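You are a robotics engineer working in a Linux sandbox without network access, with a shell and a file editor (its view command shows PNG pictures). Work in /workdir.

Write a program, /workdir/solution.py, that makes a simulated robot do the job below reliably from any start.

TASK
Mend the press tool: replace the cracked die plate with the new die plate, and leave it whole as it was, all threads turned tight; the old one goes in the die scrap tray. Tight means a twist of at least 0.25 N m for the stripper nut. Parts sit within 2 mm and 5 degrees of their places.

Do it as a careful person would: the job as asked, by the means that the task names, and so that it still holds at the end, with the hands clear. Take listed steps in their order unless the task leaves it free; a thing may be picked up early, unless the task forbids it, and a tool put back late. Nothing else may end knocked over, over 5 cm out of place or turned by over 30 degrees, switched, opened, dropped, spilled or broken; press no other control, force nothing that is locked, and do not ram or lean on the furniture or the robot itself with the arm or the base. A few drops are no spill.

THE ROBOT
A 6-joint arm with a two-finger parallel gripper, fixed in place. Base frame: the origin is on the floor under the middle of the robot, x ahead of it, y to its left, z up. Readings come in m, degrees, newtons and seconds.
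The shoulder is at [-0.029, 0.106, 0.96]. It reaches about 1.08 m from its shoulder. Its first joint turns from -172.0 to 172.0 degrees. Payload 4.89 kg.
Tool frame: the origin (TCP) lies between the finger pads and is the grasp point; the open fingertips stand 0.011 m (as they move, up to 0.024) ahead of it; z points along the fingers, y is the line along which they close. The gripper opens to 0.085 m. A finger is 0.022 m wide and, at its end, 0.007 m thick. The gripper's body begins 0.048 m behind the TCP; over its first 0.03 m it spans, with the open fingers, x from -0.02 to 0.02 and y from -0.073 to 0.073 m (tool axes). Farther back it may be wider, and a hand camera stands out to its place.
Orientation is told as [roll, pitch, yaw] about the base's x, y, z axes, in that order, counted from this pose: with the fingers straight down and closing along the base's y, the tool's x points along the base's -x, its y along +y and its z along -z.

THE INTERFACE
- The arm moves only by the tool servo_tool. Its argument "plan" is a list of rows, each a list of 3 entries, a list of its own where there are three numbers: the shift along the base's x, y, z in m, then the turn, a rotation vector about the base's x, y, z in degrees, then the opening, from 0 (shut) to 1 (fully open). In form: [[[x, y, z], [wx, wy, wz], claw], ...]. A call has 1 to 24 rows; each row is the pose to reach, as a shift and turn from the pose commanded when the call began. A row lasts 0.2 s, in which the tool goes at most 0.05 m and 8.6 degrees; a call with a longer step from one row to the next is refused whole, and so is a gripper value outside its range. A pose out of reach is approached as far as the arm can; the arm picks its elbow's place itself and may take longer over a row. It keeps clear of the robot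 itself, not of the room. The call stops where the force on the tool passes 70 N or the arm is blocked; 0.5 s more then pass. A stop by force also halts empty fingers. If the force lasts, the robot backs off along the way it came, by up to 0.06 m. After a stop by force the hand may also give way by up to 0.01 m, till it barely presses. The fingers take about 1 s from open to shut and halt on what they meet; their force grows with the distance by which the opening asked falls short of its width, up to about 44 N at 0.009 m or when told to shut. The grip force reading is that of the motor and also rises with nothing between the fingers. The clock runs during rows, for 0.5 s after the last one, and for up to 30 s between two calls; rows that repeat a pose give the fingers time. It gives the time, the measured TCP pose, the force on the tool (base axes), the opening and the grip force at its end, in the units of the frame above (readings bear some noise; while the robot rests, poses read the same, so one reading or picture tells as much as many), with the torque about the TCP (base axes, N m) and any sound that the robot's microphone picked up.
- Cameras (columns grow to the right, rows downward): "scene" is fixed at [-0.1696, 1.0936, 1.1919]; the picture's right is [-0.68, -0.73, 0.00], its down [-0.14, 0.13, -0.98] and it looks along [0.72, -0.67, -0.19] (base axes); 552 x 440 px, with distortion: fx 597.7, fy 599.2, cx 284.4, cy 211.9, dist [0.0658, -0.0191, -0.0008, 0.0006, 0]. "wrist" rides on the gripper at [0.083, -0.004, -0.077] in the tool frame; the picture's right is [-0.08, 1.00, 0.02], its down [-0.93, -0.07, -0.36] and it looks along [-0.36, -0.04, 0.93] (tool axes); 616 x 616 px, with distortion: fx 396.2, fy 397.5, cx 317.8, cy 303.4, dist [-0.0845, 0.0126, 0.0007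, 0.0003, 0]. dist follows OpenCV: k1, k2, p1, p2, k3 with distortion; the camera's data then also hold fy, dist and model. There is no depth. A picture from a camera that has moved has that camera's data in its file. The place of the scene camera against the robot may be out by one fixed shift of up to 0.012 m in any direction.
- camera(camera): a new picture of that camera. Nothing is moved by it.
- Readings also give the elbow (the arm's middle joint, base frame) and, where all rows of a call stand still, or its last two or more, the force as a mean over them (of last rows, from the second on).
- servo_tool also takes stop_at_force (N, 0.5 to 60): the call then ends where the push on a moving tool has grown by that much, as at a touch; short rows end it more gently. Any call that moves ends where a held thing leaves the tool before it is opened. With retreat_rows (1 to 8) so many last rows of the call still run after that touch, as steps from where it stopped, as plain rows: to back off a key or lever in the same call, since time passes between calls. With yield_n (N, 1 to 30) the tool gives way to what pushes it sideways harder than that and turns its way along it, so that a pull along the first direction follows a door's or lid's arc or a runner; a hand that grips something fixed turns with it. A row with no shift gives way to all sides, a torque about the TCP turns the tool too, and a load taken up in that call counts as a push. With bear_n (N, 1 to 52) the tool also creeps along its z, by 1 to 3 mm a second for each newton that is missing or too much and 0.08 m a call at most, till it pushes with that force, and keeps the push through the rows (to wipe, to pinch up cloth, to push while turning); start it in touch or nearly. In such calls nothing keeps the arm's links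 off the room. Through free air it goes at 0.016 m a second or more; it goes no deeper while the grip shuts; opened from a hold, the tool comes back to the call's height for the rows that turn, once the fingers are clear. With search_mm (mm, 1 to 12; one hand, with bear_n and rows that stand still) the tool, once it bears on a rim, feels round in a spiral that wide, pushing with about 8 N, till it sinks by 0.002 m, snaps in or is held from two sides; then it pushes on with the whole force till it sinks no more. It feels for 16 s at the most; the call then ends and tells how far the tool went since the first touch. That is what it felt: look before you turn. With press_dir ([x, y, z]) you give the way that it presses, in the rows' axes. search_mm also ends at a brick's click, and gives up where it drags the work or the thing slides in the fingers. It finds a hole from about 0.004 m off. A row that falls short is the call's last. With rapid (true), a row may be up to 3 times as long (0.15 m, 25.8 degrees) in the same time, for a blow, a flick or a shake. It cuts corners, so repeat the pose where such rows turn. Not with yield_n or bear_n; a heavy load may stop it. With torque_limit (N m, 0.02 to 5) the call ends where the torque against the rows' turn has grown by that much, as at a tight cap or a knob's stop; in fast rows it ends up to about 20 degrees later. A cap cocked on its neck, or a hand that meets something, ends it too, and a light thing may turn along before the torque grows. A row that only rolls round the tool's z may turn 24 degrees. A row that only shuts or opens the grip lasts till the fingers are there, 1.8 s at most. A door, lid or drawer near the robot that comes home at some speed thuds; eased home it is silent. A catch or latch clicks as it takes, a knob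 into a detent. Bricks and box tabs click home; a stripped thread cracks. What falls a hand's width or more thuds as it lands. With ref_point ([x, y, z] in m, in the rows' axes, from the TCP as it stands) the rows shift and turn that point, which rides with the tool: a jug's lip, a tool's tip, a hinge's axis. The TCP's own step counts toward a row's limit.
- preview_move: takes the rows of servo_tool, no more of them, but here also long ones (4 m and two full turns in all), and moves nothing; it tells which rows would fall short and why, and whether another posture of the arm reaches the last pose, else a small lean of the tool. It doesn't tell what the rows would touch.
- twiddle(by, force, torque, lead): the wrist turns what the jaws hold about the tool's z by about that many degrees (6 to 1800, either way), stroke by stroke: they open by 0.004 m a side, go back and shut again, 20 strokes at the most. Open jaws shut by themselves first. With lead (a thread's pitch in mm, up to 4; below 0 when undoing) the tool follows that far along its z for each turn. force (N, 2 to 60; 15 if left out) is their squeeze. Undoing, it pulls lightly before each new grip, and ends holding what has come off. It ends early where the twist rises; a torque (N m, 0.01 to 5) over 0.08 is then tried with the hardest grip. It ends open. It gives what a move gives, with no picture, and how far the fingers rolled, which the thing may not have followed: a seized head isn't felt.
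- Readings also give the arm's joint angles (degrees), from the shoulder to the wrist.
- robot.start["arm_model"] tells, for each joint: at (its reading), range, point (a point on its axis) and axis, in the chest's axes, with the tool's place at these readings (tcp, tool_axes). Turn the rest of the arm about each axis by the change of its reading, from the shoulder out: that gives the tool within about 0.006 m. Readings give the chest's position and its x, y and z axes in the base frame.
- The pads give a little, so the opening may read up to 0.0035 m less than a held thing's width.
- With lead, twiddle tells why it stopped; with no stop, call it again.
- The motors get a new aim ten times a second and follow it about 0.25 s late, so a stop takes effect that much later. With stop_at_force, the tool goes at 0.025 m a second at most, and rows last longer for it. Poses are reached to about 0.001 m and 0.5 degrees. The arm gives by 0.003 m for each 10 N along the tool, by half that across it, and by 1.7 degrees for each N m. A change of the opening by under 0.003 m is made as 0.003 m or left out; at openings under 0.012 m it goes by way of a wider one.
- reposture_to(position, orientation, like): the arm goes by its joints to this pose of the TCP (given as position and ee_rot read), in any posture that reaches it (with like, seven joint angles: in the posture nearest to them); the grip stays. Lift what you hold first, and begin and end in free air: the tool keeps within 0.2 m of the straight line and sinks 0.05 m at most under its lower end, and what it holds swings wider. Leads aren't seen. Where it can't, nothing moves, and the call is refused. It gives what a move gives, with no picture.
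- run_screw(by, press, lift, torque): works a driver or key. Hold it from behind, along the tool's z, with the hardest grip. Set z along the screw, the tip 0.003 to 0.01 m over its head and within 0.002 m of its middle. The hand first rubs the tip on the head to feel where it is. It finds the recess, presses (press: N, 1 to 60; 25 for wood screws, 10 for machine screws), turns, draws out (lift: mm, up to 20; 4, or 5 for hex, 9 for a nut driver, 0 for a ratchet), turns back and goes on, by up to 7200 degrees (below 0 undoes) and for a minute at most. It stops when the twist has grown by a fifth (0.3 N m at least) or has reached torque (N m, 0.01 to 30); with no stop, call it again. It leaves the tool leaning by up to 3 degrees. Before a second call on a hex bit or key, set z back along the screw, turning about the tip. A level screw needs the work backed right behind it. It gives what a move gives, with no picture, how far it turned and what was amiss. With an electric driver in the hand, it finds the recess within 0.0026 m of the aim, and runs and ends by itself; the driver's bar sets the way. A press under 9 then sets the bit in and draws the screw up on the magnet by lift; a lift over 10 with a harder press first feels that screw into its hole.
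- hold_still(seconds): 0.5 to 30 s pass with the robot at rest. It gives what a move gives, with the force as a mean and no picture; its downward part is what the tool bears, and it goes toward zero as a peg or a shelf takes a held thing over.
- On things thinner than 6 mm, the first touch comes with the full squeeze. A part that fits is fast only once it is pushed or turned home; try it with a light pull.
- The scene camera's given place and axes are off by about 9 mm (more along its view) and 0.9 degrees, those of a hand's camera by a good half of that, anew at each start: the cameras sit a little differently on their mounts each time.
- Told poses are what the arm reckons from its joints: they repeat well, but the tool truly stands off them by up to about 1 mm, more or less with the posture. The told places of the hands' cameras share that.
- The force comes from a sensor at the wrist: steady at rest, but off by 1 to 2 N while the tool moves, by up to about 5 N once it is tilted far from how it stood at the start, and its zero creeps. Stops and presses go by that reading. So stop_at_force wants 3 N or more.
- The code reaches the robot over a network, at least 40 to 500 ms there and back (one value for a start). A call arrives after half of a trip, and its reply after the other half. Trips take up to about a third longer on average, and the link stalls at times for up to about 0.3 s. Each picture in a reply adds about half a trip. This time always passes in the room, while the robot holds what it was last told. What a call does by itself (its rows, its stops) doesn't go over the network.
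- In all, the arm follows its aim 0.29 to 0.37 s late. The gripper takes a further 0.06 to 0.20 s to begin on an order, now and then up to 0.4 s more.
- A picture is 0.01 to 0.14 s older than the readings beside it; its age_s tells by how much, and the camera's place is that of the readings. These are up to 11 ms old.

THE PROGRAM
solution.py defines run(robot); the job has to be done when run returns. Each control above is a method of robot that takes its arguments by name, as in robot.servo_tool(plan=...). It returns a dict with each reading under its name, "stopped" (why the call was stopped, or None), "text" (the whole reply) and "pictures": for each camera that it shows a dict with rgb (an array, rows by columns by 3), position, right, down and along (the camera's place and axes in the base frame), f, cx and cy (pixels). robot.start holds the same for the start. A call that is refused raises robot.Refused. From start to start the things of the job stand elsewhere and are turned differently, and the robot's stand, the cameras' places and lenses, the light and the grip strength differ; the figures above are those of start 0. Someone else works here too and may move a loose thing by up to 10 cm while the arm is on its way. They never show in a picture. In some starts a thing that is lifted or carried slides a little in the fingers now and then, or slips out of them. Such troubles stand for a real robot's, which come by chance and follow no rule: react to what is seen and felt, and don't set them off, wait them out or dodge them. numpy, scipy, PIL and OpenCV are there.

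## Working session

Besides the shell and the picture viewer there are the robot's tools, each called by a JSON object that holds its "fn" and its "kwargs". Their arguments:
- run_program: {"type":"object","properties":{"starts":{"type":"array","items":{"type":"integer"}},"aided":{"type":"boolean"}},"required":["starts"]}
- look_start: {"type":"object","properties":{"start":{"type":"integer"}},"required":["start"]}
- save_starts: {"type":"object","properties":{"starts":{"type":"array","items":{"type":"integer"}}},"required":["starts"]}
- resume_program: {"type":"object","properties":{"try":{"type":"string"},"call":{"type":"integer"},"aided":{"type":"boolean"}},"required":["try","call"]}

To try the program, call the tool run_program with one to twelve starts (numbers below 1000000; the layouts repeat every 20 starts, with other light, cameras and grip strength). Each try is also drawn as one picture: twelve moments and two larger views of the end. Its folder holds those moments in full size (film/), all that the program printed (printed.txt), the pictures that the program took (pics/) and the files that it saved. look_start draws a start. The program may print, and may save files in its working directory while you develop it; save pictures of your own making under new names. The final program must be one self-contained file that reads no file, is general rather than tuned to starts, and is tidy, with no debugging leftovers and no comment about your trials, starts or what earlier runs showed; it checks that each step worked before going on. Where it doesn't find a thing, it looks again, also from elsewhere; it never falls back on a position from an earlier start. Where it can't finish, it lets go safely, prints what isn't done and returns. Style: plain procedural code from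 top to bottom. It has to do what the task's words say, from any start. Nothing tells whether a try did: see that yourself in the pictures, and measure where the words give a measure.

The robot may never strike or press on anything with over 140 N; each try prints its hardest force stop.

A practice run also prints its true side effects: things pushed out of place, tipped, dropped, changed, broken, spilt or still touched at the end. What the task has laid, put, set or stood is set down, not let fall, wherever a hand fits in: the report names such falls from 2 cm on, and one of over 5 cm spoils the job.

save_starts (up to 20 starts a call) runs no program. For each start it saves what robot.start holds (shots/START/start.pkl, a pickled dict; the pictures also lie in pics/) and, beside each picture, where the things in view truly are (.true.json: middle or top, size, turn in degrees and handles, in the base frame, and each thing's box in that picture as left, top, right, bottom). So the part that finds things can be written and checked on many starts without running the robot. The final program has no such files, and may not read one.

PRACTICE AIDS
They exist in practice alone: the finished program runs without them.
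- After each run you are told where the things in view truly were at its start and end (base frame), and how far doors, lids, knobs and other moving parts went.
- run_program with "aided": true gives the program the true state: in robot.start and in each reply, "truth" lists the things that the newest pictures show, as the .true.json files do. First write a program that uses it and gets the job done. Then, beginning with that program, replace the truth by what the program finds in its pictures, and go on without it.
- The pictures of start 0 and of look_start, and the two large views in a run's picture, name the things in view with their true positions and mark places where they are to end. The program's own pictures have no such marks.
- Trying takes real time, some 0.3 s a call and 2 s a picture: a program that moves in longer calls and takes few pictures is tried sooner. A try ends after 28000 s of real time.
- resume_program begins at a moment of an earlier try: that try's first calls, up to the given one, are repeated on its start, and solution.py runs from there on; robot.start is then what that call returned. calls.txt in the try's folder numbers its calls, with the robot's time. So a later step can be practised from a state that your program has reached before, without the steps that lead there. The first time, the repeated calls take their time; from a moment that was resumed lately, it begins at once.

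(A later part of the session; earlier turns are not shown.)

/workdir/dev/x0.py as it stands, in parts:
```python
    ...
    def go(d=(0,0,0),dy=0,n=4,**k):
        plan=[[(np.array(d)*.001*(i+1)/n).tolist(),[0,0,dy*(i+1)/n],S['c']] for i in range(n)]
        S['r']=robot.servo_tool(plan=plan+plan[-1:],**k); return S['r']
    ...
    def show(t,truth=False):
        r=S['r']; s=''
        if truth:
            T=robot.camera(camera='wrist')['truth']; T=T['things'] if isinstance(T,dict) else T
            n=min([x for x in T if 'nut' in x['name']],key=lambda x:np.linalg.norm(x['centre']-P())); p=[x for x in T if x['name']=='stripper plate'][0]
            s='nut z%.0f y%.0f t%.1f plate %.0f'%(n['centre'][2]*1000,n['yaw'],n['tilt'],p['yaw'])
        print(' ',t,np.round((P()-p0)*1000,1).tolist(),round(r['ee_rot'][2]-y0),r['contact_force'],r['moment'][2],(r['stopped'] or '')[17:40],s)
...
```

```bash
cd /workdir && cat src/g_find.py src/h_setup.py
```

```text
# ---------------------------------------------------------------- finding the parts

GOOD_FIT = {"nut": 0.65, "plate": 0.65, "shoe": 0.62, "tray": 0.56, "bolster": 0.65}
LOOK_HEIGHT = {"nut": 0.11, "plate": 0.17, "shoe": 0.19, "tray": 0.2, "bolster": 0.22}
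SURVEY_HEIGHT = 0.34
SLIDING = freedom((8, 8, 0), (0, 0, 6))
TUMBLING = freedom((8, 8, 12), (12, 12, 6))
LEVELS = (0, 0.022, 0.05)    # of the bench, the shoe and the stack, on which a fallen part may lie


def look_at(cell, pose, height):
    """A picture from over the pose, with the hand along its x axis."""
    hand = at_height(levelled(pose), cell.bench + height)
    hand = within_reach(min(hand, hand @ turn(z=180), key=lambda option: abs(posture(option)[1])))
    if distance(hand_of(cell), hand) > 0.004 or np.linalg.norm(turn_between(hand_of(cell), hand)) > 3:
        travel(cell, hand)
    return look(cell)


def facing(point):
    """The upright pose at the point whose x axis leads away from the robot."""
    return placed(turn(z=bearing(point)), point)


def overlook(cell, point, height=SURVEY_HEIGHT):
    """A picture from the robot's side with the point about in its middle."""
    return look_at(cell, facing(point) @ shift(x=-0.22 * height), height)


def seat_of(cell, part):
    return cell.shoe.pose @ part.seat


def on_posts(cell, part):
    """Whether the part sits, at any height, on the studs or pillars that it belongs on."""
    if part.seat is None or part.pose is None:
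        return False
    return gap(part.pose, seat_of(cell, part)) < 3 * MM and tilt_of(part.pose) < 10


def set_pose(cell, part, pose):
    """What sits on the shoe goes along with it."""
    for rider in [other for other in cell.parts if part is cell.shoe and on_posts(cell, other)]:
        rider.pose = pose @ inverse(part.pose) @ rider.pose
    part.pose, part.lost = pose, False


def follow(cell, view, part, allowance=0.0):
    """Check that the part is about where it should be, and correct its pose."""
    trial, others, enough = copy(part), screens(cell, part), GOOD_FIT[part.kind] - allowance
    if part.lost or fit([view], trial, SLIDING, others, (8, 6, 4, 3, 4, 3, 2, 2)) < enough:
        return False
    set_pose(cell, part, trial.pose)
    return True


def laid_down(cell, view, part, top):
    """The pose of rest that looks most like the part's own from the camera."""
    ups = [part.pose[:3, :3] @ tipped(*rest)[2, :3] for rest in RESTS[part.kind]]
    pose = turn(*-lean_onto(max(ups, key=lambda up: up[2]))) @ part.pose
    middle, ray = middle_of(part), middle_of(part) - eye_of(view)
    under = 0 if part.kind in ("shoe", "tray") else top[tuple(cells_of(cell, middle))]
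    goal = middle + ray * (middle_of(part, resting(part, pose, cell.bench + under))[2] - middle[2]) / ray[2]
    return shift(*goal - middle_of(part, pose)) @ pose


def overlaps(part, others):
    """Whether a good share of the part would lie inside the others."""
    points = middle_of(part) + 0.8 * (apply(frame_of(part), corners(part.solids[0])) - middle_of(part))
    inside = np.zeros(len(points), bool)
    for other in others:
        local = apply(inverse(frame_of(other)), points)
        for solid in other.solids:
            inside |= (side_distance(solid, local) < -MM) & (local[:, 2] > solid[5]) & (local[:, 2] < solid[6] - MM)
    return inside.mean() > 0.2


def is_twin(view, part, others):
    """Whether a nut would lie on the line of sight to the other one, and so is only a likeness of that."""
    return any(np.linalg.norm(project(view, middle_of(other)) - project(view, middle_of(part))) < 14
               for other in others if other.kind == part.kind == "nut")


def settle(cell, views, part, others, top, fallen):
    """Fit the part as resting on what is under it, or as leaning where that is clearly better; returns how well."""
    reaches = (8, 5, 3, 2, 2) if part.kind == "nut" else (14, 9, 6, 4, 3, 2, 2)
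    leaning, quality = copy(part), 0
    if fallen:
        quality = fit(views, leaning, TUMBLING, others, reaches) - 0.06
        if part.kind == "nut":    # it is the same any way round its axis, so its y axis can be laid level
            leaning.pose = leaning.pose @ turn(z=np.degrees(np.arctan2(leaning.pose[2, 1], leaning.pose[2, 0])))
        points = outline(leaning)
        around = tuple(cells_of(cell, np.vstack([points + k * (points - middle_of(leaning)) for k in (-0.5, 0.15)])).T)
        support = max(top[around].max(), cell.ground[around].max(), MM * (part.kind == "bolster"))
        quality *= support > 0 and -0.01 < points[:, 2].min() - cell.bench < support + 0.01
        part.pose = laid_down(cell, views[-1], leaning, top)
    stretch = 0.04 * (part.kind == "tray" and part.lost)
    resting_quality = fit(views, part, SLIDING + freedom(stretch=stretch), others, reaches)
    if quality > resting_quality:
        part.pose = leaning.pose
    return max(quality, resting_quality) * (not overlaps(part, others) and not is_twin(views[-1], part, others))


def sightings(cell, view, part, centre, half, fallen):
    """Copies of the part wherever, within half metres of the centre, the picture seems to show it; best first."""
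    others, top, found = screens(cell, part), part_heights(cell, part), []
    attitudes = [(0, 0), (0, 180)][:1 + (part.kind == "plate")]
    if fallen:
        attitudes = [rest for rest in RESTS[part.kind] if min(rest) >= 0] + LEANS[part.kind]
    for attitude in attitudes:
        span = 360 if np.any(np.mod(attitude, 180)) else 1 if part.kind == "nut" else 180
        pose = resting(part, tipped(*attitude), cell.bench)
        poses = [shift(*centre[:2], level) @ turn(z=yaw) @ pose for level in LEVELS[:1 + 2 * fallen]
                 for yaw in range(0, span, 20 if part.kind == "nut" else 8)]
        count = (12 if attitude in RESTS[part.kind] else 4) * (3 if part.kind == "nut" else 1)
        for pose in likely_poses(view, part, poses, half)[:count]:
            trial = copy(part)
            trial.pose = pose
            quality = settle(cell, [view], trial, others, top, fallen)
            if quality > GOOD_FIT[part.kind]:
                found.append((quality, trial))
    return [trial for _, trial in sorted(found, key=lambda entry: -entry[0])]


def search(cell, view, part, centre, half, fallen, finds):
    """Look for the part in the picture and check what is found from near by; returns whether it is now found.

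    The best find of each picture is added to finds. Small parts are easily mistaken, so after only a few
    pictures they have to fit especially well.
    """
    others, top, checked = screens(cell, part), part_heights(cell, part), []
    enough = GOOD_FIT[part.kind] + max(0.18 - 0.025 * len(finds), 0) * bool(LEANS[part.kind])
    finds.append((0, None))
    for sighting in sightings(cell, view, part, centre, half, fallen):
        middle = middle_of(sighting)
        if finds[-1][0] > enough or len(checked) == 2 or any(np.linalg.norm(middle - old) < 0.03 for old in checked):
            continue
        checked.append(middle)
        near = look_at(cell, shift(*-0.04 * facing(middle)[:3, 0]) @ placed(sighting.pose, middle),
                       LOOK_HEIGHT[part.kind])
        trials = [sighting] + sightings(cell, near, part, middle, 0.04, fallen)[:10]
        quality, best = best_of((settle(cell, [view, near], trial, others, top, fallen), trial) for trial in trials)
        trace("near", near.n, part.name, quality, agreement([near], best, others), middle_of(best) * 1000, tilt_of(best.pose))
        finds[-1] = best_of([finds[-1], (min(quality, agreement([near], best, others)), best)])
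    quality, best = best_of(finds)
    if quality <= enough:
        return False
    if part.pose is not None and best.pose[:3, 0] @ part.pose[:3, 0] < 0:
        best.pose = best.pose @ turn(z=180)
    set_pose(cell, part, best.pose)
    part.size = best.size
    return True


def locate(cell, part):
    """Find the part as it lies now, looking ever farther from where it last was, and then near it again."""
    if on_posts(cell, part):
        locate(cell, cell.shoe)
    else:
        look_at(cell, part.pose, LOOK_HEIGHT[part.kind] + 0.05 * part.lost)
    if follow(cell, look(cell), part):
        return
    last = facing(part.pose[:3, 3])
    near = [(0, 0, 0.26), (0, 0.12, 0.2), (0, -0.12, 0.2), (0.1, 0, 0.2), (-0.12, 0, 0.2)]
    far = [(x, y, 0.3) for x, y in ((-0.05, 0.28), (-0.05, -0.28), (-0.25, 0), (-0.15, -0.5), (-0.15, 0.5))]
    finds = []
    for x, y, height in [(0, 0, None)] + near + far + near:
        centre = apply(last, np.array([x, y, 0]))
        view = overlook(cell, centre, height + 0.05 * (part.kind == "bolster")) if height else look(cell)
        if search(cell, view, part, centre, 0.8 * (height or 0.2), bool(LEANS[part.kind]), finds):
            return
    raise Stuck(f"the {part.name} is not to be found")


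# ---------------------------------------------------------------- getting to know the bench

# The press tool from the shoe up: name, kind, colour, shape, and its seat's x and z in mm.
STACK = (("cracked die plate", "plate", "metal", DIE, 0, 22),
         ("guide plate", "plate", "metal", GUIDE, 0, 36),
         ("stripper plate", "plate", "blue", STRIPPER, 0, 44),
         ("left nut", "nut", "black", NUT, -31, 54),
         ("right nut", "nut", "black", NUT, 31, 54),
         ("punch bolster", "bolster", "red", BOLSTER, 0, 76))
PRESS = sum((moved(solids, x * MM, z * MM) for *_, solids, x, z in reversed(STACK)), ()) + SHOE


def press_in(view, centre, half, scales):
    """The whole press tool, if the picture shows it within half metres of the centre."""
    trials = []
    for scale in scales:
        press = new_part("press tool", "shoe", "red", PRESS, size=scale)
        poses = [shift(*centre) @ turn(z=yaw) for yaw in range(0, 180, 4)]
        for pose in likely_poses(view, press, poses, half)[:6]:
            trial = new_part("press tool", "shoe", "red", PRESS, pose, scale)
            free = freedom((20, 20, 15), (0, 0, 6), scale=0.03 * (len(scales) > 1))
            trials.append((fit([view], trial, free, reaches=(12, 8, 8, 5, 3, 2, 2)), trial))
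    quality, press = best_of(trials)
    trace("press", quality)
    return press if quality > 0.55 else None


def calibrate(cell, press):
    """See the press from all round, which gives its pose and size and the camera's true place on the hand.

    Returns the pictures if they agree with one another.
    """
    views, slopes, places = [look(cell)], [], []
    for back, height, yaw in ((0.04, 0.26, 0), (0, 0.19, 90), (0, 0.18, 0), (0, 0.18, -90)):
        hand = within_reach(press.pose @ shift(0, -back, height) @ turn(z=90))
        heading = posture(hand)[1]
        move(cell, [hand @ turn(z=np.clip(yaw, -160 - heading, 160 - heading))])
        views.append(look(cell))
        seen = press_in(views[-1], press.pose[:3, 3], 0.06, press.size[:1])
        if seen:
            slopes.append(np.c_[np.eye(2), -views[-1].hand[:2, :2]])
            places.append(seen.pose[:2, 3])
    if len(places) < 3:
        return None
    x, y, *offset = np.linalg.lstsq(np.vstack(slopes), np.concatenate(places), rcond=None)[0]
    press.pose = placed(press.pose, [x, y, press.pose[2, 3]])
    for view in views:
        view.mount = shift(*offset) @ cell.mount
    free = freedom((10, 10, 15), (0, 0, 3), scale=0.04, camera=(6, 6, 8, 1, 1, 1))
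    fit(views, press, free, reaches=(12, 8, 6, 4, 3, 4, 3, 2, 2))
    if min(agreement([view], press) for view in views) < GOOD_FIT["shoe"]:
        return None
    cell.mount = views[0].mount
    return views


def find_press(cell):
    """Spot the press with the scene camera and measure it with the hand's; returns it and the pictures."""
    picture = cell.robot.start["pictures"]["scene"]
    for x, y in ((0, 0), (-0.06, 0), (0, -0.1), (0, 0.1), (-0.05, -0.25), (-0.05, 0.25)):
        spot = facing(spot_press(make_view(picture, np.eye(4), camera_pose(picture)))) @ shift(x, y)
        move(cell, [within_reach(spot @ shift(-0.09, 0, SURVEY_HEIGHT))])
        press = press_in(look(cell), spot[:3, 3], 0.3, (0.94, 1.0, 1.06))
        if press:
            if press.pose[:2, 1] @ spot[:2, 0] < 0:
                press.pose = press.pose @ turn(z=180)    # its y axis is to point away from the robot
            views = calibrate(cell, press)
            if views:
                return press, views
        picture = cell.robot.camera(camera="scene")["pictures"]["scene"]
    raise Stuck("the press tool is not to be found")


def touch_bench(cell, press, views):
    """Feel the bench's height, which the pictures give only against the camera's."""
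    spot = free_spot(cell, 0.06)
    hand = facing(spot) @ shift(z=tip_length(0))
    set_jaws(cell, 0)
    travel(cell, shift(z=0.035) @ hand)
    if not feel(cell, shift(z=-0.025) @ hand, 4, 0.003):
        raise Stuck("the bench is not where the pictures show it")
    move(cell, [shift(z=0.004) @ hand_of(cell)])
    feel(cell, shift(z=-0.008) @ hand_of(cell), 3.5, 0.001)
    error = hand_of(cell)[2, 3] - hand[2, 3]
    trace("touch", error * 1000)
    cell.bench += error
    cell.mount, press.pose = shift(z=error) @ cell.mount, shift(z=error) @ press.pose
    for view in views:
        view.mount = cell.mount
    withdraw(cell)


def survey(cell, parts, views):
    """Look over the bench, to the right of the press first, until the parts are found."""
    places = ((0.26, -0.04), (0.05, -0.12), (0.4, -0.1), (-0.25, -0.06), (0.25, -0.22), (0.3, 0.08), (-0.4, -0.1))
    finds = {part.name: [] for part in parts}
    for x, y in 2 * places:
        if any(part.lost for part in parts):
            centre = apply(cell.shoe.pose, np.array([x, y, 0]))
            view = overlook(cell, centre)
            views.append(view)
            map_ground(cell, views)
            for part in parts:
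                if part.lost and search(cell, view, part, centre, 0.36, False, finds[part.name]):
                    views.append(look(cell))
    for part in parts:
        if part.lost:
            raise Stuck(f"the {part.name} is not to be found")
    map_ground(cell, views)


def get_to_know(cell):
    """Find everything; returns the parts of the stack and the new die plate."""
    press, views = find_press(cell)
    cell.shoe, cell.parts, cell.bench = press, [press], press.pose[2, 3]
    map_ground(cell, views)
    touch_bench(cell, press, views)

    scale = press.size[0]
    cell.shoe = new_part("die shoe", "shoe", "green", SHOE, press.pose, scale)
    stack = []
    for name, kind, colour, solids, x, z in STACK:
        seat = shift(x * MM * scale, 0, z * MM * scale)
        stack.append(new_part(name, kind, colour, solids, press.pose @ seat, scale, seat))
    new_die = new_part("new die plate", "plate", "metal", DIE, None, scale, stack[0].seat)
    cell.tray = new_part("scrap tray", "tray", "red", TRAY)
    cell.parts = [cell.shoe, cell.tray, new_die] + stack
    survey(cell, [cell.tray, new_die], views)
    return stack, new_die
```

```bash
cd /workdir && cat dev/x0.py; sed -n '366,384p' runs/024_start107/calls.txt | cut -c1-200; awk -F'[][|]' '$2>=364 && $2<=386' runs/024_start107/log.txt | cut -c1-260; python - <<'E'
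import pickle,glob
d=pickle.load(open(sorted(glob.glob('/workdir/runs/024_start107/v*.pkl'))[-12],'rb'))
for t in d['truth'][:12]: print({k:v for k,v in t.items() if k not in('box','handles')})
E
```

```text
import numpy as np
from scipy.spatial.transform import Rotation as Ro
def run(robot):
    S={'r':robot.start,'c':0}
    p0=np.array(S['r']['position']); y0=S['r']['ee_rot'][2]
    def go(d=(0,0,0),dy=0,n=4,**k):
        plan=[[(np.array(d)*.001*(i+1)/n).tolist(),[0,0,dy*(i+1)/n],S['c']] for i in range(n)]
        S['r']=robot.servo_tool(plan=plan+plan[-1:],**k); return S['r']
    def P(): return np.array(S['r']['position'])
    def show(t,truth=False):
        r=S['r']; s=''
        if truth:
            T=robot.camera(camera='wrist')['truth']; T=T['things'] if isinstance(T,dict) else T
            n=min([x for x in T if 'nut' in x['name']],key=lambda x:np.linalg.norm(x['centre']-P())); p=[x for x in T if x['name']=='stripper plate'][0]
            s='nut z%.0f y%.0f t%.1f plate %.0f'%(n['centre'][2]*1000,n['yaw'],n['tilt'],p['yaw'])
        print(' ',t,np.round((P()-p0)*1000,1).tolist(),round(r['ee_rot'][2]-y0),r['contact_force'],r['moment'][2],(r['stopped'] or '')[17:40],s)
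    def pull(t,f=5):
        r=go((0,0,10),n=8,stop_at_force=f); show(t); return bool(r['stopped'])
    def tw(by,tq,f=45):
        S['r']=robot.twiddle(by=by,force=f,lead=1.25*np.sign(by),torque=tq); show('tw %s'%S['r']['fingers rolled'],True)
    show('start',True)
366 1208.2 s twiddle
367 1208.2 s camera
368 1274.6 s twiddle
369 1274.6 s camera
370 1300.3 s twiddle
371 1300.4 s camera
372 1302.5 s servo_tool
373 1304.4 s servo_tool
374 1305.2 s servo_tool
375 1306.1 s servo_tool
376 1307.0 s servo_tool
377 1307.8 s servo_tool
378 1308.7 s servo_tool
379 1309.7 s servo_tool
380 1310.5 s servo_tool
381 1311.4 s servo_tool
382 1312.9 s servo_tool
383 1314.9 s servo_tool
384 1316.8 s servo_tool
[365|1143] held_fast True [-1.5, -0.7, -1.2] (0.0s)
[366|1208]   * twiddle {'by': 1800, 'force': 30, 'torque': 0.15, 'lead': 1.25} [0.7782, 0.0805, 0.826] [-0.2, 0.4, -160.4] F [-0.4, -0.6, 0.4] M [0.08, -0.07, -0.02] o 0.036   880.0 
[367|1208] nut on stud 74 0.799 [ 1.5  -0.66  3.24] [-0.62  0.84  0.77]
[368|1275]   * twiddle {'by': 1800, 'force': 30, 'torque': 0.15, 'lead': 1.25} [0.7778, 0.0794, 0.8233] [0.2, -0.2, -159.9] F [0.0, -0.7, 0.6] M [0.11, -0.01, 0.0] o 0.036   900.0 
[369|1275] nut on stud 75 0.833 [ 1.05 -0.57 -0.29] [-0.68 -0.29  1.12]
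[370|1300]   * twiddle {'by': 1800, 'force': 30, 'torque': 0.15, 'lead': 1.25} [0.7778, 0.0793, 0.823] [0.0, 0.3, -45.0] F [-0.3, -0.8, -0.5] M [0.1, -0.06, 0.0] o 0.036 the twist at the wrist rose to the torque asked for  106.0 
[371|1300] nut on stud 76 0.82 [ 0.18 -0.72 -0.44] [ 0.08 -0.16  0.97]
[381|1311] twists [0.   0.18 0.18 0.22 0.3  0.24 0.23 0.44 0.27]
[386|1322] follow v77 die shoe True 0.902 [785.7  110.06 733.8 ] y-103.9 t0.0 (0.0s)
[386|1322] follow v77 right nut True 0.897 [777.95  78.71 789.82] y-103.9 t0.0 (0.0s)
[386|1322] bring =========== done right nut press (1.0s)
[386|1322] follow v77 die shoe True 0.902 [785.7  110.06 733.8 ] y-103.9 t0.0 (0.0s)
{'name': 'new die plate', 'centre': [0.785, 0.111, 0.764], 'size': [0.1, 0.056, 0.015], 'yaw': -102.0, 'tilt': 0, 'foot_top_z': [0.757, 0.771]}
{'name': 'strip guide plate', 'centre': [0.785, 0.111, 0.776], 'size': [0.1, 0.052, 0.008], 'yaw': -102.0, 'tilt': 0, 'foot_top_z': [0.771, 0.78]}
{'name': 'stripper plate', 'centre': [0.785, 0.111, 0.785], 'size': [0.1, 0.048, 0.01], 'yaw': -102.0, 'tilt': 0, 'foot_top_z': [0.78, 0.79]}
{'name': 'stop collar', 'centre': [0.802, 0.19, 0.785], 'size': [0.027, 0.027, 0.056], 'yaw': -102.0, 'tilt': 0, 'foot_top_z': [0.757, 0.813]}
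{'name': 'stop collar', 'centre': [0.768, 0.031, 0.785], 'size': [0.027, 0.027, 0.056], 'yaw': -102.0, 'tilt': 0, 'foot_top_z': [0.757, 0.813]}
{'name': 'punch bolster', 'centre': [0.836, -0.193, 0.778], 'size': [0.194, 0.048, 0.079], 'yaw': -155.0, 'tilt': 0, 'foot_top_z': [0.738, 0.818]}
{'name': 'stripper nut', 'centre': [0.791, 0.142, 0.799], 'size': [0.025, 0.025, 0.019], 'yaw': -96.0, 'tilt': 0, 'foot_top_z': [0.79, 0.809]}
{'name': 'stripper nut', 'centre': [0.778, 0.079, 0.799], 'size': [0.025, 0.025, 0.019], 'yaw': 179.0, 'tilt': 0, 'foot_top_z': [0.79, 0.809]}
{'name': 'cracked die plate', 'centre': [0.663, 0.136, 0.741], 'size': [0.1, 0.056, 0.015], 'yaw': -102.0, 'tilt': 0, 'foot_top_z': [0.734, 0.749]}
{'name': 'die scrap tray', 'top': [0.835, -0.193, 0.738], 'size': [0.186, 0.125], 'yaw': -65.0}
{'name': 'die shoe', 'centre': [0.785, 0.111, 0.785], 'size': [0.212, 0.096, 0.102], 'yaw': -102.0, 'tilt': 0, 'foot_top_z': [0.734, 0.836]}
{'name': 'leaflet', 'centre': [1.027, 0.142, 0.868], 'size': [0.424, 0.194, 0.268], 'yaw': -103.0, 'tilt': 0, 'foot_top_z': [0.734, 1.002]}
```

```bash
cd /workdir && cp solution.py /tmp/sol_dev.py && cp dev/x0.py solution.py && cat >> solution.py <<'E'
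    S['c']=S['r']['opening']/.085
    for i in range(3): go(n=1); show('free')
    for i in range(2): go(n=5); show('free5')
    S['c']=0; go(n=1); show('shut')
    go((0,0,-4),n=4); show('down',True)
    for i in range(12):
        S['r']=robot.servo_tool(plan=[[[0,0,0],[0,0,-2],0]]*5); show('t',True)
    S['c']=.5; go(n=1); show('open',True)
E
```

```text
(no output)
```

{"fn": "resume_program", "kwargs": {"try": "024_start107", "call": 372, "aided": true}}

```text
start 107: the program ran to its end; ended at 1336 s after 35 calls; force stops 0; side effects: the hand isn't clear of pt stripper; picture: runs/025_start107/film.png
truly, at the start (base frame, m): new die plate middle [0.608, -0.255, 0.741], turned -78.0 degrees; strip guide plate middle [0.787, 0.109, 0.776], turned -102.0 degrees; stripper plate middle [0.787, 0.109, 0.785], turned -102.0 degrees; stop collar middle [0.804, 0.189, 0.785], turned -102.0 degrees; stop collar middle [0.77, 0.03, 0.785], turned -102.0 degrees; punch bolster middle [0.787, 0.109, 0.825], turned -102.0 degrees; stripper nut middle [0.794, 0.141, 0.8], turned -102.0 degrees; stripper nut middle [0.78, 0.078, 0.8], turned -102.0 degrees; cracked die plate middle [0.787, 0.109, 0.764], turned -102.0 degrees; die scrap tray top [0.835, -0.193, 0.738], turned -65.0 degrees
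truly, at the end (base frame, m): new die plate middle [0.786, 0.111, 0.764], turned -103.0 degrees; strip guide plate middle [0.786, 0.111, 0.776], turned -103.0 degrees; stripper plate middle [0.786, 0.111, 0.785], turned -103.0 degrees; stop collar middle [0.805, 0.189, 0.785], turned -103.0 degrees; stop collar middle [0.768, 0.031, 0.785], turned -103.0 degrees; punch bolster middle [0.836, -0.193, 0.778], turned -155.0 degrees; stripper nut middle [0.793, 0.142, 0.799], turned -97.0 degrees; stripper nut middle [0.779, 0.079, 0.799], turned 164.0 degrees; cracked die plate middle [0.663, 0.136, 0.741], turned -102.0 degrees; die shoe middle [0.786, 0.11, 0.785], turned -103.0 degrees; leaflet middle [1.027, 0.142, 0.868], turned -103.0 degrees; die scrap tray middle [0.835, -0.193, 0.753], turned -65.0 degrees
  start [0.0, 0.0, 0.0] 0 [-0.6, -0.8, 0.1] 0.0  nut z799 y179 t0.0 plate -102
  free [0.0, 0.0, 0.1] 0 [-0.6, -0.6, -0.1] -0.01  
  free [0.0, 0.0, 0.1] 0 [-0.6, -0.9, -0.1] -0.01  
  free [0.0, 0.0, 0.1] 0 [-0.6, -1.0, -0.1] 0.0  
  free5 [0.0, 0.0, 0.1] 0 [-0.6, -1.0, 0.0] -0.01  
  free5 [0.0, 0.0, 0.1] 0 [-0.7, -1.1, -0.2] -0.01  
  shut [0.0, 0.0, 0.1] 0 [-0.1, 1.2, 0.2] 0.15  
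  down [0.0, 0.0, -0.1] 0 [-2.9, -2.4, 10.4] -0.21  nut z799 y180 t0.0 plate -102
  t [0.0, 0.0, -0.3] -2 [-1.9, 0.5, 7.4] 0.2  nut z799 y178 t0.0 plate -102
  t [0.1, -0.1, -0.5] -4 [-2.5, -3.5, 8.3] -0.18  nut z799 y177 t0.0 plate -102
  t [0.3, -0.2, -0.5] -6 [-0.6, 1.3, 5.1] 0.33  nut z799 y175 t0.0 plate -102
  t [0.4, -0.3, -0.7] -8 [-2.1, 1.5, 6.5] 0.36  nut z799 y174 t0.0 plate -102
  t [0.5, -0.1, -0.8] -10 [-2.3, -0.1, 6.4] 0.1  nut z799 y172 t0.0 plate -103
  t [0.6, -0.2, -1.0] -11 [-2.5, 0.1, 6.4] 0.31  nut z799 y171 t0.0 plate -103
  t [0.3, 0.3, -1.4] -13 [0.9, -1.9, 4.9] 0.13  nut z799 y170 t0.0 plate -103
  t [0.1, 0.0, -1.6] -15 [1.0, -0.7, 6.0] 0.08  nut z799 y168 t0.0 plate -103
  t [0.2, 0.0, -1.8] -17 [1.6, 0.8, 2.7] 0.41  nut z799 y167 t0.0 plate -103
  t [0.2, 0.1, -1.9] -19 [-0.6, 0.5, 3.1] 0.48  nut z799 y166 t0.0 plate -103
  t [0.3, 0.1, -2.1] -21 [-3.2, -2.7, 5.6] 0.11  nut z799 y165 t0.0 plate -103
  t [0.0, 0.2, -2.2] -23 [0.6, -1.4, 2.9] 0.5  nut z799 y164 t0.0 plate -103
  open [0.1, 0.2, -2.3] -24 [-0.1, -0.5, 0.2] 0.01  nut z799 y164 t0.0 plate -103
```

```bash
cd /workdir && cp dev/x0.py solution.py && cat >> solution.py <<'E'
    def many(t,n=6):
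        m=[]
        for i in range(n): S['r']=robot.hold_still(seconds=.5); m.append(S['r']['moment'][2])
        print(t,m,round(np.mean(m),2))
    S['c']=0; go(n=1); print(S['r']['text']); print(robot.hold_still(seconds=2)['text'])
    many('shut',10)
    for i in range(8):
        S['r']=robot.servo_tool(plan=[[[0,0,0],[0,0,-3],0]]); many('t',8); show('t',True)
    S['c']=.5; go(n=1); show('open',True)
E
```

```text
(no output)
```

{"fn": "resume_program", "kwargs": {"try": "024_start107", "call": 372, "aided": true}}

```text
start 107: the program ran to its end; ended at 1396 s after 95 calls; force stops 0; side effects: the hand isn't clear of pt stripper; picture: runs/026_start107/film.png
truly, at the start (base frame, m): new die plate middle [0.608, -0.255, 0.741], turned -78.0 degrees; strip guide plate middle [0.787, 0.109, 0.776], turned -102.0 degrees; stripper plate middle [0.787, 0.109, 0.785], turned -102.0 degrees; stop collar middle [0.804, 0.189, 0.785], turned -102.0 degrees; stop collar middle [0.77, 0.03, 0.785], turned -102.0 degrees; punch bolster middle [0.787, 0.109, 0.825], turned -102.0 degrees; stripper nut middle [0.794, 0.141, 0.8], turned -102.0 degrees; stripper nut middle [0.78, 0.078, 0.8], turned -102.0 degrees; cracked die plate middle [0.787, 0.109, 0.764], turned -102.0 degrees; die scrap tray top [0.835, -0.193, 0.738], turned -65.0 degrees
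truly, at the end (base frame, m): new die plate middle [0.786, 0.11, 0.764], turned -105.0 degrees; strip guide plate middle [0.786, 0.11, 0.776], turned -105.0 degrees; stripper plate middle [0.786, 0.11, 0.785], turned -105.0 degrees; stop collar middle [0.808, 0.188, 0.785], turned -105.0 degrees; stop collar middle [0.766, 0.032, 0.785], turned -105.0 degrees; punch bolster middle [0.836, -0.193, 0.778], turned -155.0 degrees; stripper nut middle [0.795, 0.141, 0.799], turned -99.0 degrees; stripper nut middle [0.778, 0.079, 0.799], turned 167.0 degrees; cracked die plate middle [0.663, 0.136, 0.741], turned -102.0 degrees; die scrap tray top [0.835, -0.193, 0.738], turned -65.0 degrees; die shoe middle [0.787, 0.11, 0.785], turned -105.0 degrees; leaflet middle [1.027, 0.142, 0.868], turned -103.0 degrees; die scrap tray middle [0.835, -0.193, 0.753], turned -65.0 degrees
  start [0.0, 0.0, 0.0] 0 [-0.6, -0.8, 0.1] 0.0  nut z799 y179 t0.0 plate -102
time: 1304.5
position: [0.7779, 0.0791, 0.8228]
ee_rot: [-0.1, 0.3, -4.8]
contact_force: [0.0, 0.1, 0.6]
mean force: [-0.46, -0.88, 0.09]
moment: [0.8, -0.02, 0.1]
opening: 0.0248
grip_force: 72.1
joint angles: [-4.4, 41.5, 0.0, 81.4, 122.6, 90.1, 0.4]
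elbow: [0.341, -0.0151, 1.2779]
joints allow a turn about the tool's z of: [170.0, -170.0]
chest position: [-0.0001, -0.0, 0.9599]
chest axes: [[1.0, 0.0, 0.0], [0.0, 1.0, 0.0], [0.0, 0.0, 1.0]]
time: 1307.0
position: [0.7779, 0.0791, 0.8225]
ee_rot: [-0.1, 0.3, -4.7]
contact_force: [0.7, -3.4, 0.2]
mean force: [-0.03, -0.98, 0.7]
moment: [-0.06, 0.15, -0.23]
opening: 0.0248
grip_force: 72.6
joint angles: [-4.4, 41.5, 0.0, 81.4, 122.6, 90.1, 0.4]
elbow: [0.3421, -0.0139, 1.278]
chest position: [-0.0001, -0.0, 0.9599]
chest axes: [[1.0, 0.0, 0.0], [0.0, 1.0, 0.0], [0.0, 0.0, 1.0]]
shut [0.11, -0.11, 0.28, -0.14, -0.18, -0.18, -0.19, -0.18, 0.04, 0.1] -0.04
t [-0.21, 0.26, -0.19, 0.23, -0.18, 0.19, -0.03, 0.0] 0.01
  t [0.0, 0.1, -0.1] -3 [-0.5, -0.6, -1.1] 0.0  nut z799 y-180 t0.0 plate -103
t [-0.19, 0.27, -0.07, 0.12, -0.16, 0.24, 0.13, -0.12] 0.03
  t [0.1, 0.1, -0.1] -6 [-0.1, -2.0, -0.3] -0.12  nut z799 y179 t0.0 plate -103
t [-0.04, 0.07, -0.2, 0.17, -0.17, 0.04, -0.08, 0.16] -0.01
  t [0.2, 0.1, 0.0] -9 [0.3, 1.7, -0.2] 0.16  nut z799 y178 t0.0 plate -104
t [0.29, -0.24, 0.27, -0.26, 0.25, -0.25, 0.25, -0.21] 0.01
  t [0.3, 0.1, 0.1] -12 [-2.1, -3.8, 0.2] -0.21  nut z799 y177 t0.0 plate -104
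t [0.16, -0.23, 0.21, -0.19, 0.13, -0.23, 0.23, -0.2] -0.02
  t [0.4, 0.0, 0.1] -15 [-1.7, -3.0, -0.4] -0.2  nut z799 y175 t0.0 plate -104
t [0.25, -0.13, 0.25, -0.19, 0.26, -0.2, 0.24, -0.24] 0.03
  t [0.1, 0.2, 0.1] -18 [-1.2, -3.0, 0.4] -0.24  nut z799 y172 t0.0 plate -104
t [0.33, 0.3, 0.05, 0.07, -0.16, -0.22, 0.19, 0.24] 0.1
  t [0.0, 0.2, 0.0] -21 [0.3, 0.5, -1.9] 0.24  nut z799 y170 t0.0 plate -105
t [0.12, 0.2, 0.24, 0.0, 0.08, 0.04, 0.22, 0.11] 0.13
  t [0.0, 0.1, 0.0] -24 [1.9, -0.3, -1.2] 0.11  nut z799 y167 t0.0 plate -105
  open [0.0, 0.1, -0.1] -24 [-0.2, -0.5, 0.5] 0.0  nut z799 y167 t0.0 plate -105
```

```bash
cd /workdir; for d in runs/017* runs/018*; do echo "$(basename $d) $(grep -h 'pick left nut' $d/log.txt | head -1 | awk '{print $6}')"; grep -h twists $d/log.txt | cut -d' ' -f3- | tr -s ' ' | cut -c1-150; done
```

```text
017_start0 43.5
[0. 0.14 0.17 0.2 0.21 0.15 0.19 0.17 0.13 0.1 0.09 0.12 0.22 0.23 0.25 0.31 0.3 0.3 0.37]
[0. 0.25 0.23 0.2 0.16 0.16 0.14 0.11 0.08 0.12 0.16 0.27 0.35]
017_start17 55.1
[0. 0.3 0.34]
[0. 0.29 0.31 0.15 0.39]
017_start3 62.1
[0. 0.29 0.34]
[0. 0.27 0.4 ]
017_start4 66.7
[0. 0.23 0.33]
[0. 0.17 0.3 0.33]
017_start41 31.6
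[0. 0.26 0.24 0.32 0.38]
[0. 0.26 0.33]
017_start42 44.9
017_start45 94.7
[ 0. 0.12 -0.01 0.24 0.29 0.26 0.18 0.32 0.39]
[0. 0.16 0.09 0.07 0.22 0.43]
017_start51 89.6
[0. 0.26 0.22 0.29 0.22 0.32 0.47]
[0. 0.31 0.47]
017_start53 32.2
[0. 0.29 0.26 0.36]
[0. 0.36]
017_start55 40.1
[0. 0.13 0.13 0.1 0.12 0.08 0.17 0.14 0.19 0.23 0.23 0.28 0.33 0.23 0.39]
[0. 0.28 0.3 0.34]
017_start6 0.6
[0. 0.3 0.17 0.37]
[0. 0.47]
017_start9 96.2
[0. 0.17 0.17 0.21 0.25 0.23 0.3 0.34]
[0. 0.14 0.15 0.16 0.25 0.31 0.33 0.31 0.4 ]
018_start100 52.5
[0. 0.14 0.17 0.22 0.35 0.21 0.2 0.21 0.28 0.34 0.36]
[0. 0.11 0.22 0.31 0.35 0.27 0.46]
018_start101 41.6
[0. 0.2 0.32 0.24 0.34 0.36]
[0. 0.24 0.3 0.33 0.4 ]
018_start102 34.3
[0. 0.21 0.16 0.15 0.1 0.19 0.25 0.3 0.33 0.32 0.36 0.35]
[0. 0.14 0.19 0.21 0.23 0.22 0.32 0.33 0.41]
018_start103 39.6
[0. 0.3 0.37 0.3 0.42]
[0. 0.32 0.38]
018_start104 82.4
[ 0. 0.24 -0.01 0.35 0.05 -0.03 0.18 0.48 0.25]
[ 0. 0.23 -0.09 0.3 0.47]
018_start105 36.9
[0. 0.2 0.22 0.25 0.21 0.28 0.34 0.25 0.27 0.25 0.23 0.13 0.2 0.1 0.11 0.24 0.26 0.2 0.41 0.34]
[0. 0.1 0.15 0.13 0.2 0.24 0.29 0.25 0.25 0.2 0.2 0.18 0.18 0.11 0.14 0.18 0.23 0.29 0.38 0.31 0.38 0.34]
018_start106 72.4
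[0. 0.26 0.28 0.23 0.33 0.35 0.26 0.22 0.13 0.09 0.18 0.29 0.38]
[0. 0.09 0.21 0.18 0.21 0.24 0.22 0.29 0.37 0.42]
018_start107 72.8
018_start108 36.9
[0. 0.26 0.29 0.27 0.3 0.36 0.36]
[0. 0.26 0.29 0.33 0.36 0.4 ]
018_start109 
018_start110 
018_start111 39.5
[0. 0.19 0.34 0.27 0.32 0.41]
```

```bash
cd /workdir && cat >> dev/x0.py <<'E'
    def many(t,n=6):
        m=[]
        for i in range(n): S['r']=robot.hold_still(seconds=.5); m.append(S['r']['moment'])
        m=np.array(m); print(t,'g',S['r']['grip_force'],'Mz %.2f sd %.2f sdx %.2f'%(m[:,2].mean(),m[:,2].std(),m[:,0].std()),m[:3,2].tolist(),end='')
E
cp dev/x0.py solution.py && cat >> solution.py <<'E'
    for o in (24,21,18,15):
        S['c']=o/85; go(n=3); many('o%d'%o,8); show('',True)
    S['c']=.4; go(n=1); S['c']=21/85; go(n=3)
    for i in range(10):
        S['r']=robot.servo_tool(plan=[[[0,0,0],[0,0,-3],S['c']]]); print(S['r']['moment'][2],end=' '); many('t',6); show('',True)
    S['c']=.5; go(n=1); show('open',True)
E
```

```text
(no output)
```

{"fn": "resume_program", "kwargs": {"try": "024_start107", "call": 372, "aided": true}}

```text
start 107: the program ran to its end; ended at 1423 s after 125 calls; force stops 0; side effects: the hand isn't clear of pt stripper; picture: runs/027_start107/film.png
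truly, at the start (base frame, m): new die plate middle [0.608, -0.255, 0.741], turned -78.0 degrees; strip guide plate middle [0.787, 0.109, 0.776], turned -102.0 degrees; stripper plate middle [0.787, 0.109, 0.785], turned -102.0 degrees; stop collar middle [0.804, 0.189, 0.785], turned -102.0 degrees; stop collar middle [0.77, 0.03, 0.785], turned -102.0 degrees; punch bolster middle [0.787, 0.109, 0.825], turned -102.0 degrees; stripper nut middle [0.794, 0.141, 0.8], turned -102.0 degrees; stripper nut middle [0.78, 0.078, 0.8], turned -102.0 degrees; cracked die plate middle [0.787, 0.109, 0.764], turned -102.0 degrees; die scrap tray top [0.835, -0.193, 0.738], turned -65.0 degrees
truly, at the end (base frame, m): new die plate middle [0.785, 0.111, 0.764], turned -102.0 degrees; strip guide plate middle [0.785, 0.111, 0.776], turned -102.0 degrees; stripper plate middle [0.785, 0.111, 0.785], turned -103.0 degrees; stop collar middle [0.802, 0.19, 0.785], turned -102.0 degrees; stop collar middle [0.768, 0.031, 0.785], turned -102.0 degrees; punch bolster middle [0.836, -0.193, 0.778], turned -155.0 degrees; stripper nut middle [0.792, 0.142, 0.799], turned -96.0 degrees; stripper nut middle [0.778, 0.079, 0.799], turned 170.0 degrees; cracked die plate middle [0.663, 0.136, 0.741], turned -102.0 degrees; die shoe middle [0.785, 0.111, 0.785], turned -102.0 degrees; leaflet middle [1.027, 0.142, 0.868], turned -103.0 degrees; die scrap tray middle [0.835, -0.193, 0.753], turned -65.0 degrees
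  start [0.0, 0.0, 0.0] 0 [-0.6, -0.8, 0.1] 0.0  nut z799 y179 t0.0 plate -102
o24 g 4.1 Mz 0.00 sd 0.01 sdx 0.02 [0.01, -0.02, 0.0]   [0.0, 0.0, 0.0] 0 [-0.6, -1.1, 0.0] 0.01  nut z799 y179 t0.0 plate -102
o21 g 23.7 Mz -0.01 sd 0.09 sdx 0.28 [0.1, -0.06, -0.11]   [-0.1, 0.0, -0.2] 0 [-1.3, -1.3, 0.1] -0.11  nut z799 y180 t0.0 plate -102
o18 g 41.6 Mz -0.05 sd 0.09 sdx 0.44 [0.11, -0.09, -0.06]   [-0.1, 0.0, -0.5] 0 [-1.5, -2.4, 0.4] -0.16  nut z799 y-180 t0.0 plate -102
o15 g 70.6 Mz 0.01 sd 0.15 sdx 0.78 [0.14, 0.09, -0.14]   [0.0, 0.0, -0.2] 0 [-0.2, -4.0, -1.9] -0.17  nut z799 y-178 t0.0 plate -102
0.19 t g 20.4 Mz 0.09 sd 0.03 sdx 0.11 [0.13, 0.11, 0.08]   [-0.1, -0.1, -1.4] -3 [-1.4, -0.8, -2.4] 0.05  nut z799 y-179 t0.0 plate -102
0.16 t g 19.3 Mz 0.04 sd 0.04 sdx 0.09 [0.08, 0.05, 0.01]   [-0.1, -0.1, -1.3] -6 [-0.2, -1.2, -5.8] -0.03  nut z799 y-179 t0.0 plate -102
0.26 t g 18.3 Mz 0.10 sd 0.08 sdx 0.15 [0.22, 0.06, 0.15]   [-0.1, -0.1, -1.3] -9 [0.0, -1.0, -2.9] -0.03  nut z799 y179 t0.0 plate -102
0.25 t g 18.6 Mz 0.09 sd 0.07 sdx 0.21 [0.18, 0.18, 0.07]   [0.0, -0.1, -1.2] -12 [-0.6, -1.1, -2.0] 0.0  nut z799 y177 t0.0 plate -102
0.32 t g 18.5 Mz 0.14 sd 0.04 sdx 0.12 [0.19, 0.17, 0.12]   [0.0, -0.1, -1.2] -15 [0.7, -0.1, -3.2] 0.15  nut z799 y175 t0.0 plate -102
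0.34 t g 18.8 Mz 0.15 sd 0.04 sdx 0.04 [0.24, 0.14, 0.13]   [0.1, -0.1, -1.2] -18 [0.3, -0.7, -2.5] 0.1  nut z799 y174 t0.0 plate -102
0.36 t g 18.4 Mz 0.17 sd 0.05 sdx 0.05 [0.26, 0.19, 0.16]   [0.2, -0.1, -1.2] -20 [-0.2, -0.8, -2.4] 0.11  nut z799 y172 t0.0 plate -102
0.4 t g 19.3 Mz 0.20 sd 0.07 sdx 0.08 [0.33, 0.24, 0.18]   [0.1, -0.1, -1.2] -24 [0.6, -3.2, -2.7] 0.16  nut z799 y170 t0.0 plate -103
0.38 t g 20.1 Mz 0.16 sd 0.05 sdx 0.07 [0.25, 0.16, 0.16]   [0.1, -0.1, -1.1] -26 [0.1, -0.6, -3.0] 0.11  nut z799 y170 t0.0 plate -103
0.37 t g 21.1 Mz 0.17 sd 0.05 sdx 0.09 [0.27, 0.2, 0.16]   [0.2, -0.1, -1.1] -29 [0.8, -0.7, -3.1] 0.12  nut z799 y170 t0.0 plate -103
  open [-0.2, 0.9, 0.3] -30 [0.1, -0.4, -0.7] -0.01  nut z799 y170 t0.0 plate -103
```

```bash
cd /workdir && cp dev/x0.py solution.py && cat >> solution.py <<'E'
    def step(a,t=True,**k):
        S['r']=robot.servo_tool(plan=[[[0,0,0],[0,0,a],S['c']]],**k); show('s%d'%a,t)
    S['c']=S['r']['opening']/.085
    for a in (-3,-3,3,3): step(a,False)
    S['c']=21/85; go(n=3)
    for a in (3,3,3,3,20,20,3,-3,-3,-3,-3,-15,-10,-5,-5,-3,-3,-3,-3,-3,-3,-3,-3,-3,-3,-3,-3,-3): step(a)
    S['c']=.5; go(n=1); show('open',True)
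E
```

```text
(no output)
```

{"fn": "resume_program", "kwargs": {"try": "024_start107", "call": 372, "aided": true}}

```text
start 107: the program ran to its end; ended at 1336 s after 64 calls; force stops 0; side effects: the hand isn't clear of pt stripper; picture: runs/028_start107/film.png
truly, at the start (base frame, m): new die plate middle [0.608, -0.255, 0.741], turned -78.0 degrees; strip guide plate middle [0.787, 0.109, 0.776], turned -102.0 degrees; stripper plate middle [0.787, 0.109, 0.785], turned -102.0 degrees; stop collar middle [0.804, 0.189, 0.785], turned -102.0 degrees; stop collar middle [0.77, 0.03, 0.785], turned -102.0 degrees; punch bolster middle [0.787, 0.109, 0.825], turned -102.0 degrees; stripper nut middle [0.794, 0.141, 0.8], turned -102.0 degrees; stripper nut middle [0.78, 0.078, 0.8], turned -102.0 degrees; cracked die plate middle [0.787, 0.109, 0.764], turned -102.0 degrees; die scrap tray top [0.835, -0.193, 0.738], turned -65.0 degrees
truly, at the end (base frame, m): new die plate middle [0.785, 0.111, 0.764], turned -102.0 degrees; strip guide plate middle [0.785, 0.111, 0.776], turned -102.0 degrees; stripper plate middle [0.785, 0.111, 0.785], turned -102.0 degrees; stop collar middle [0.802, 0.19, 0.785], turned -102.0 degrees; stop collar middle [0.768, 0.031, 0.785], turned -102.0 degrees; punch bolster middle [0.836, -0.193, 0.778], turned -155.0 degrees; stripper nut middle [0.792, 0.142, 0.799], turned -96.0 degrees; stripper nut middle [0.778, 0.079, 0.799], turned 172.0 degrees; cracked die plate middle [0.663, 0.136, 0.741], turned -102.0 degrees; die shoe middle [0.785, 0.111, 0.785], turned -102.0 degrees; leaflet middle [1.027, 0.142, 0.868], turned -103.0 degrees; die scrap tray middle [0.835, -0.193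, 0.753], turned -65.0 degrees
 
  s-3 [0.0, 0.0, 0.0] -6 [-0.1, -1.1, 0.2] 0.0  
  s3 [0.0, 0.0, 0.1] -3 [-0.4, -0.9, 0.2] -0.01  
  s3 [0.0, 0.0, 0.0] 0 [0.1, -0.8, -0.1] 0.01  
  s3 [0.0, -0.1, 0.0] 3 [-0.3, 0.5, 0.9] -0.1  nut z799 y-178 t0.0 plate -102
  s3 [0.0, -0.1, 0.0] 6 [-0.7, 0.3, 0.1] -0.06  nut z799 y-175 t0.0 plate -102
  s3 [-0.1, -0.1, 0.0] 9 [-0.6, 0.4, 0.6] -0.07  nut z799 y-172 t0.0 plate -102
  s3 [-0.1, -0.1, 0.0] 12 [0.3, -1.9, 0.1] -0.07  nut z799 y-169 t0.0 plate -102
  s20 [0.0, -0.1, 0.1] 32 [-0.1, -0.5, 0.0] 0.0  nut z800 y-149 t0.0 plate -102
  s20 [0.0, -0.2, 0.1] 52 [-0.8, -0.8, 0.1] -0.01  nut z800 y-129 t0.0 plate -102
  s3 [0.0, -0.2, 0.1] 55 [-0.6, -0.8, -0.5] -0.01  nut z800 y-126 t0.0 plate -102
  s-3 [0.0, -0.2, 0.1] 52 [-0.2, -0.9, 0.6] 0.02  nut z800 y-129 t0.0 plate -102
  s-3 [0.0, -0.2, 0.1] 49 [0.0, -0.5, -0.3] 0.01  nut z800 y-132 t0.0 plate -102
  s-3 [0.0, -0.1, 0.1] 46 [-0.5, -0.5, -0.1] 0.02  nut z800 y-134 t0.0 plate -102
  s-3 [0.0, -0.1, 0.1] 43 [-0.6, 0.2, 0.6] 0.01  nut z800 y-138 t0.0 plate -102
  s-15 [-0.1, -0.1, 0.0] 28 [-0.5, -0.4, 0.3] 0.02  nut z800 y-153 t0.0 plate -102
  s-10 [-0.1, -0.1, 0.0] 18 [-0.3, -0.2, 0.1] 0.02  nut z800 y-163 t0.0 plate -102
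  s-5 [-0.1, -0.1, 0.0] 13 [-0.3, -1.3, 0.2] 0.04  nut z799 y-168 t0.0 plate -102
  s-5 [-0.1, 0.0, 0.0] 8 [-0.6, -1.2, 0.1] 0.1  nut z799 y-172 t0.0 plate -102
  s-3 [-0.1, -0.1, -0.1] 5 [-0.5, -1.4, 0.5] 0.08  nut z799 y-175 t0.0 plate -102
  s-3 [-0.1, -0.1, -0.1] 2 [-0.3, -1.4, 0.5] 0.14  nut z799 y-178 t0.0 plate -102
  s-3 [0.0, -0.1, -0.1] 0 [0.2, -0.7, -0.3] 0.24  nut z799 y180 t0.0 plate -102
  s-3 [0.0, -0.1, -0.1] -3 [-0.1, -1.2, 0.5] 0.27  nut z799 y180 t0.0 plate -102
  s-3 [0.0, -0.1, -0.1] -6 [0.1, -0.9, 0.1] 0.2  nut z799 y179 t0.0 plate -102
  s-3 [0.0, -0.1, -0.1] -9 [0.2, -1.1, 0.6] 0.21  nut z799 y179 t0.0 plate -102
  s-3 [0.1, -0.1, -0.1] -12 [0.1, -0.2, 0.0] 0.36  nut z799 y178 t0.0 plate -102
  s-3 [0.1, -0.1, -0.1] -15 [0.0, -1.2, 0.3] 0.33  nut z799 y176 t0.0 plate -102
  s-3 [0.1, -0.1, -0.1] -18 [-0.2, -0.7, -0.1] 0.36  nut z799 y174 t0.0 plate -102
  s-3 [0.2, -0.1, -0.1] -21 [0.4, -0.7, 0.6] 0.36  nut z799 y173 t0.0 plate -102
  s-3 [0.2, -0.1, -0.2] -24 [-0.1, -1.3, 0.3] 0.39  nut z799 y172 t0.0 plate -102
  s-3 [0.2, -0.1, -0.2] -27 [-0.5, -0.5, 0.1] 0.32  nut z799 y172 t0.0 plate -102
  s-3 [0.2, -0.1, -0.2] -30 [-0.6, -0.8, 0.2] 0.34  nut z799 y172 t0.0 plate -102
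  open [0.2, -0.1, -0.2] -31 [-0.8, -0.6, 0.5] 0.0  nut z799 y172 t0.0 plate -102
```

```bash
cd /workdir; cat dev/dv.py | head -70; grep -v "\* servo" runs/023_start116/log.txt | tail -12 | cut -c1-200; ls runs/023_start116/film | tail -3
```

```text
import glob,pickle,sys
for f in sorted(glob.glob('/workdir/src/*.py')): exec(compile(open(f).read(),f,'exec'))
np.set_printoptions(precision=2,suppress=True,linewidth=200)
def V(d,mount=None):
    if isinstance(d,str): d=pickle.load(open(glob.glob(d)[0],'rb'))
    H=shift(*d['p']); H[:3,:3]=d['R']
    m=inverse(H)@camera_pose(d['pic'])
    v=make_view(d['pic'],H,m,d['o']); v.truth=d['truth']; v.tag=d['tag']; v.told=camera_pose(d['pic']); v.rgb=d['pic']['rgb']
    return v
def unify(vs):
    m=vs[0].mount
    for v in vs: v.hand=v.told@inverse(m); v.mount=m
    return m
def draw(v,parts,k=2,others=(),crop=True):
    im=cv2.resize(np.clip(v.image,0,255).astype(np.uint8),None,fx=k,fy=k,interpolation=cv2.INTER_CUBIC); al=[]
    for p in parts:
        m=match_edges(v,p,others,2)
        if not m: continue
        px=project(v,apply(frame_of(p),m.points)); al.append(px)
        for q,t,o in zip(px,m.trust,m.offset):
            cv2.circle(im,tuple(np.round(((q+.5)*k-.5)*16).astype(int)),16,(0,255,0) if t>.5 and abs(o)<1.2 else (255,0,255),-1,cv2.LINE_AA,4)
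    if crop and al:
        al=np.vstack(al); a=np.maximum((al.min(0)-15)*k,0).astype(int); b=((al.max(0)+15)*k).astype(int); im=im[a[1]:b[1],a[0]:b[0]]
    return im
def sheet(ims,cols,cell=None,name='/workdir/dev/m.png'):
    if cell: ims=[cv2.resize(i,None,fx=cell/max(i.shape[:2]),fy=cell/max(i.shape[:2]),interpolation=cv2.INTER_AREA) for i in ims]
    h=max(i.shape[0] for i in ims); w=max(i.shape[1] for i in ims); M=np.zeros((h*((len(ims)+cols-1)//cols),w*cols,3),np.uint8)
    for k,i in enumerate(ims): M[k//cols*h:k//cols*h+i.shape[0],k%cols*w:k%cols*w+i.shape[1]]=i
    cv2.imwrite(name,M[...,::-1])
import json,time,os
def T(i,name):
    for f in sorted(glob.glob(f'/workdir/shots/{i%20}/pics/*.true.json')+glob.glob(f'/workdir/shots/{i%20+20}/pics/*.true.json')):
        for t in json.load(open(f))['things']:
            if t['name']==name and 'centre' in t: return t
def trace(*a): print(*a)
def L(run,n):
    d=pickle.load(open(glob.glob(f'/workdir/runs/{run}')[0]+'/v%03d.pkl'%n,'rb')); v=SimpleNamespace(**d['view']); v.image=cv2.imdecode(v.image,1).astype(np.float32)
    c=SimpleNamespace(**d['cell']); c.view=v; v.truth=d['truth']
    if hasattr(c,'bench'): c.grid=level_grid(c.shoe.pose[:3,3],.6,GRID_STEP,c.bench); c.ground=np.zeros(c.grid.shape[:2],np.float32); c.by={p.name:p for p in c.parts}
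    if not hasattr(c,'load'): c.load=None
    return c,v
def G(run):
    import re
    txt=open(f'/workdir/runs/{run}/log.txt').read(); n=int(re.search(r'follow v(\d+) scrap tray',txt).group(1))
    c,_=L(run,n+1); vs=[L(run,k)[1] for k in range(1,n)]
    for v in vs: v.mount=c.mount
    map_ground(c,vs); return c.grid,c.ground
def LG(run,n):
    c,v=L(run,n); c.grid,c.ground=G(run); return c,v
[53|182] near 16 punch bolster 0.698 0.785 [912.74  15.08 780.39] 150.51
[53|182] search v15 punch bolster (True, 3) False False [805.2   41.49 857.98] y-102.1 t0.2 (28.5s)
[55|200] search v17 punch bolster (True, 4) False False [805.2   41.49 857.98] y-102.1 t0.2 (16.7s)
[59|241] near 19 punch bolster 0.711 0.806 [912.85  14.68 780.55] 150.751
[59|241] search v18 punch bolster (True, 5) False False [805.2   41.49 857.98] y-102.1 t0.2 (28.5s)
[61|259] search v20 punch bolster (True, 6) True 0.731 [918.34  16.14 790.69] y-48.4 t150.8 (15.2s)
[63|278] follow v21 die shoe True 0.912 [771.65 140.65 744.6 ] y-101.7 t0.0 (0.0s)
[65|283] follow v22 scrap tray True 0.775 [ 826.37 -116.45  744.6 ] y62.0 t0.0 (0.0s)
[65|283] follow v22 scrap tray True 0.775 [ 826.36 -116.45  744.6 ] y62.0 t0.0 (0.0s)
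[67|288] follow v23 punch bolster True 0.844 [918.5   16.49 790.69] y-48.3 t150.8 (0.0s)
[67|288] best_grip punch bolster NONE (0.0s)
[69|291] end 142.94
09_200s.png
10_259s.png
11_291s.png
```

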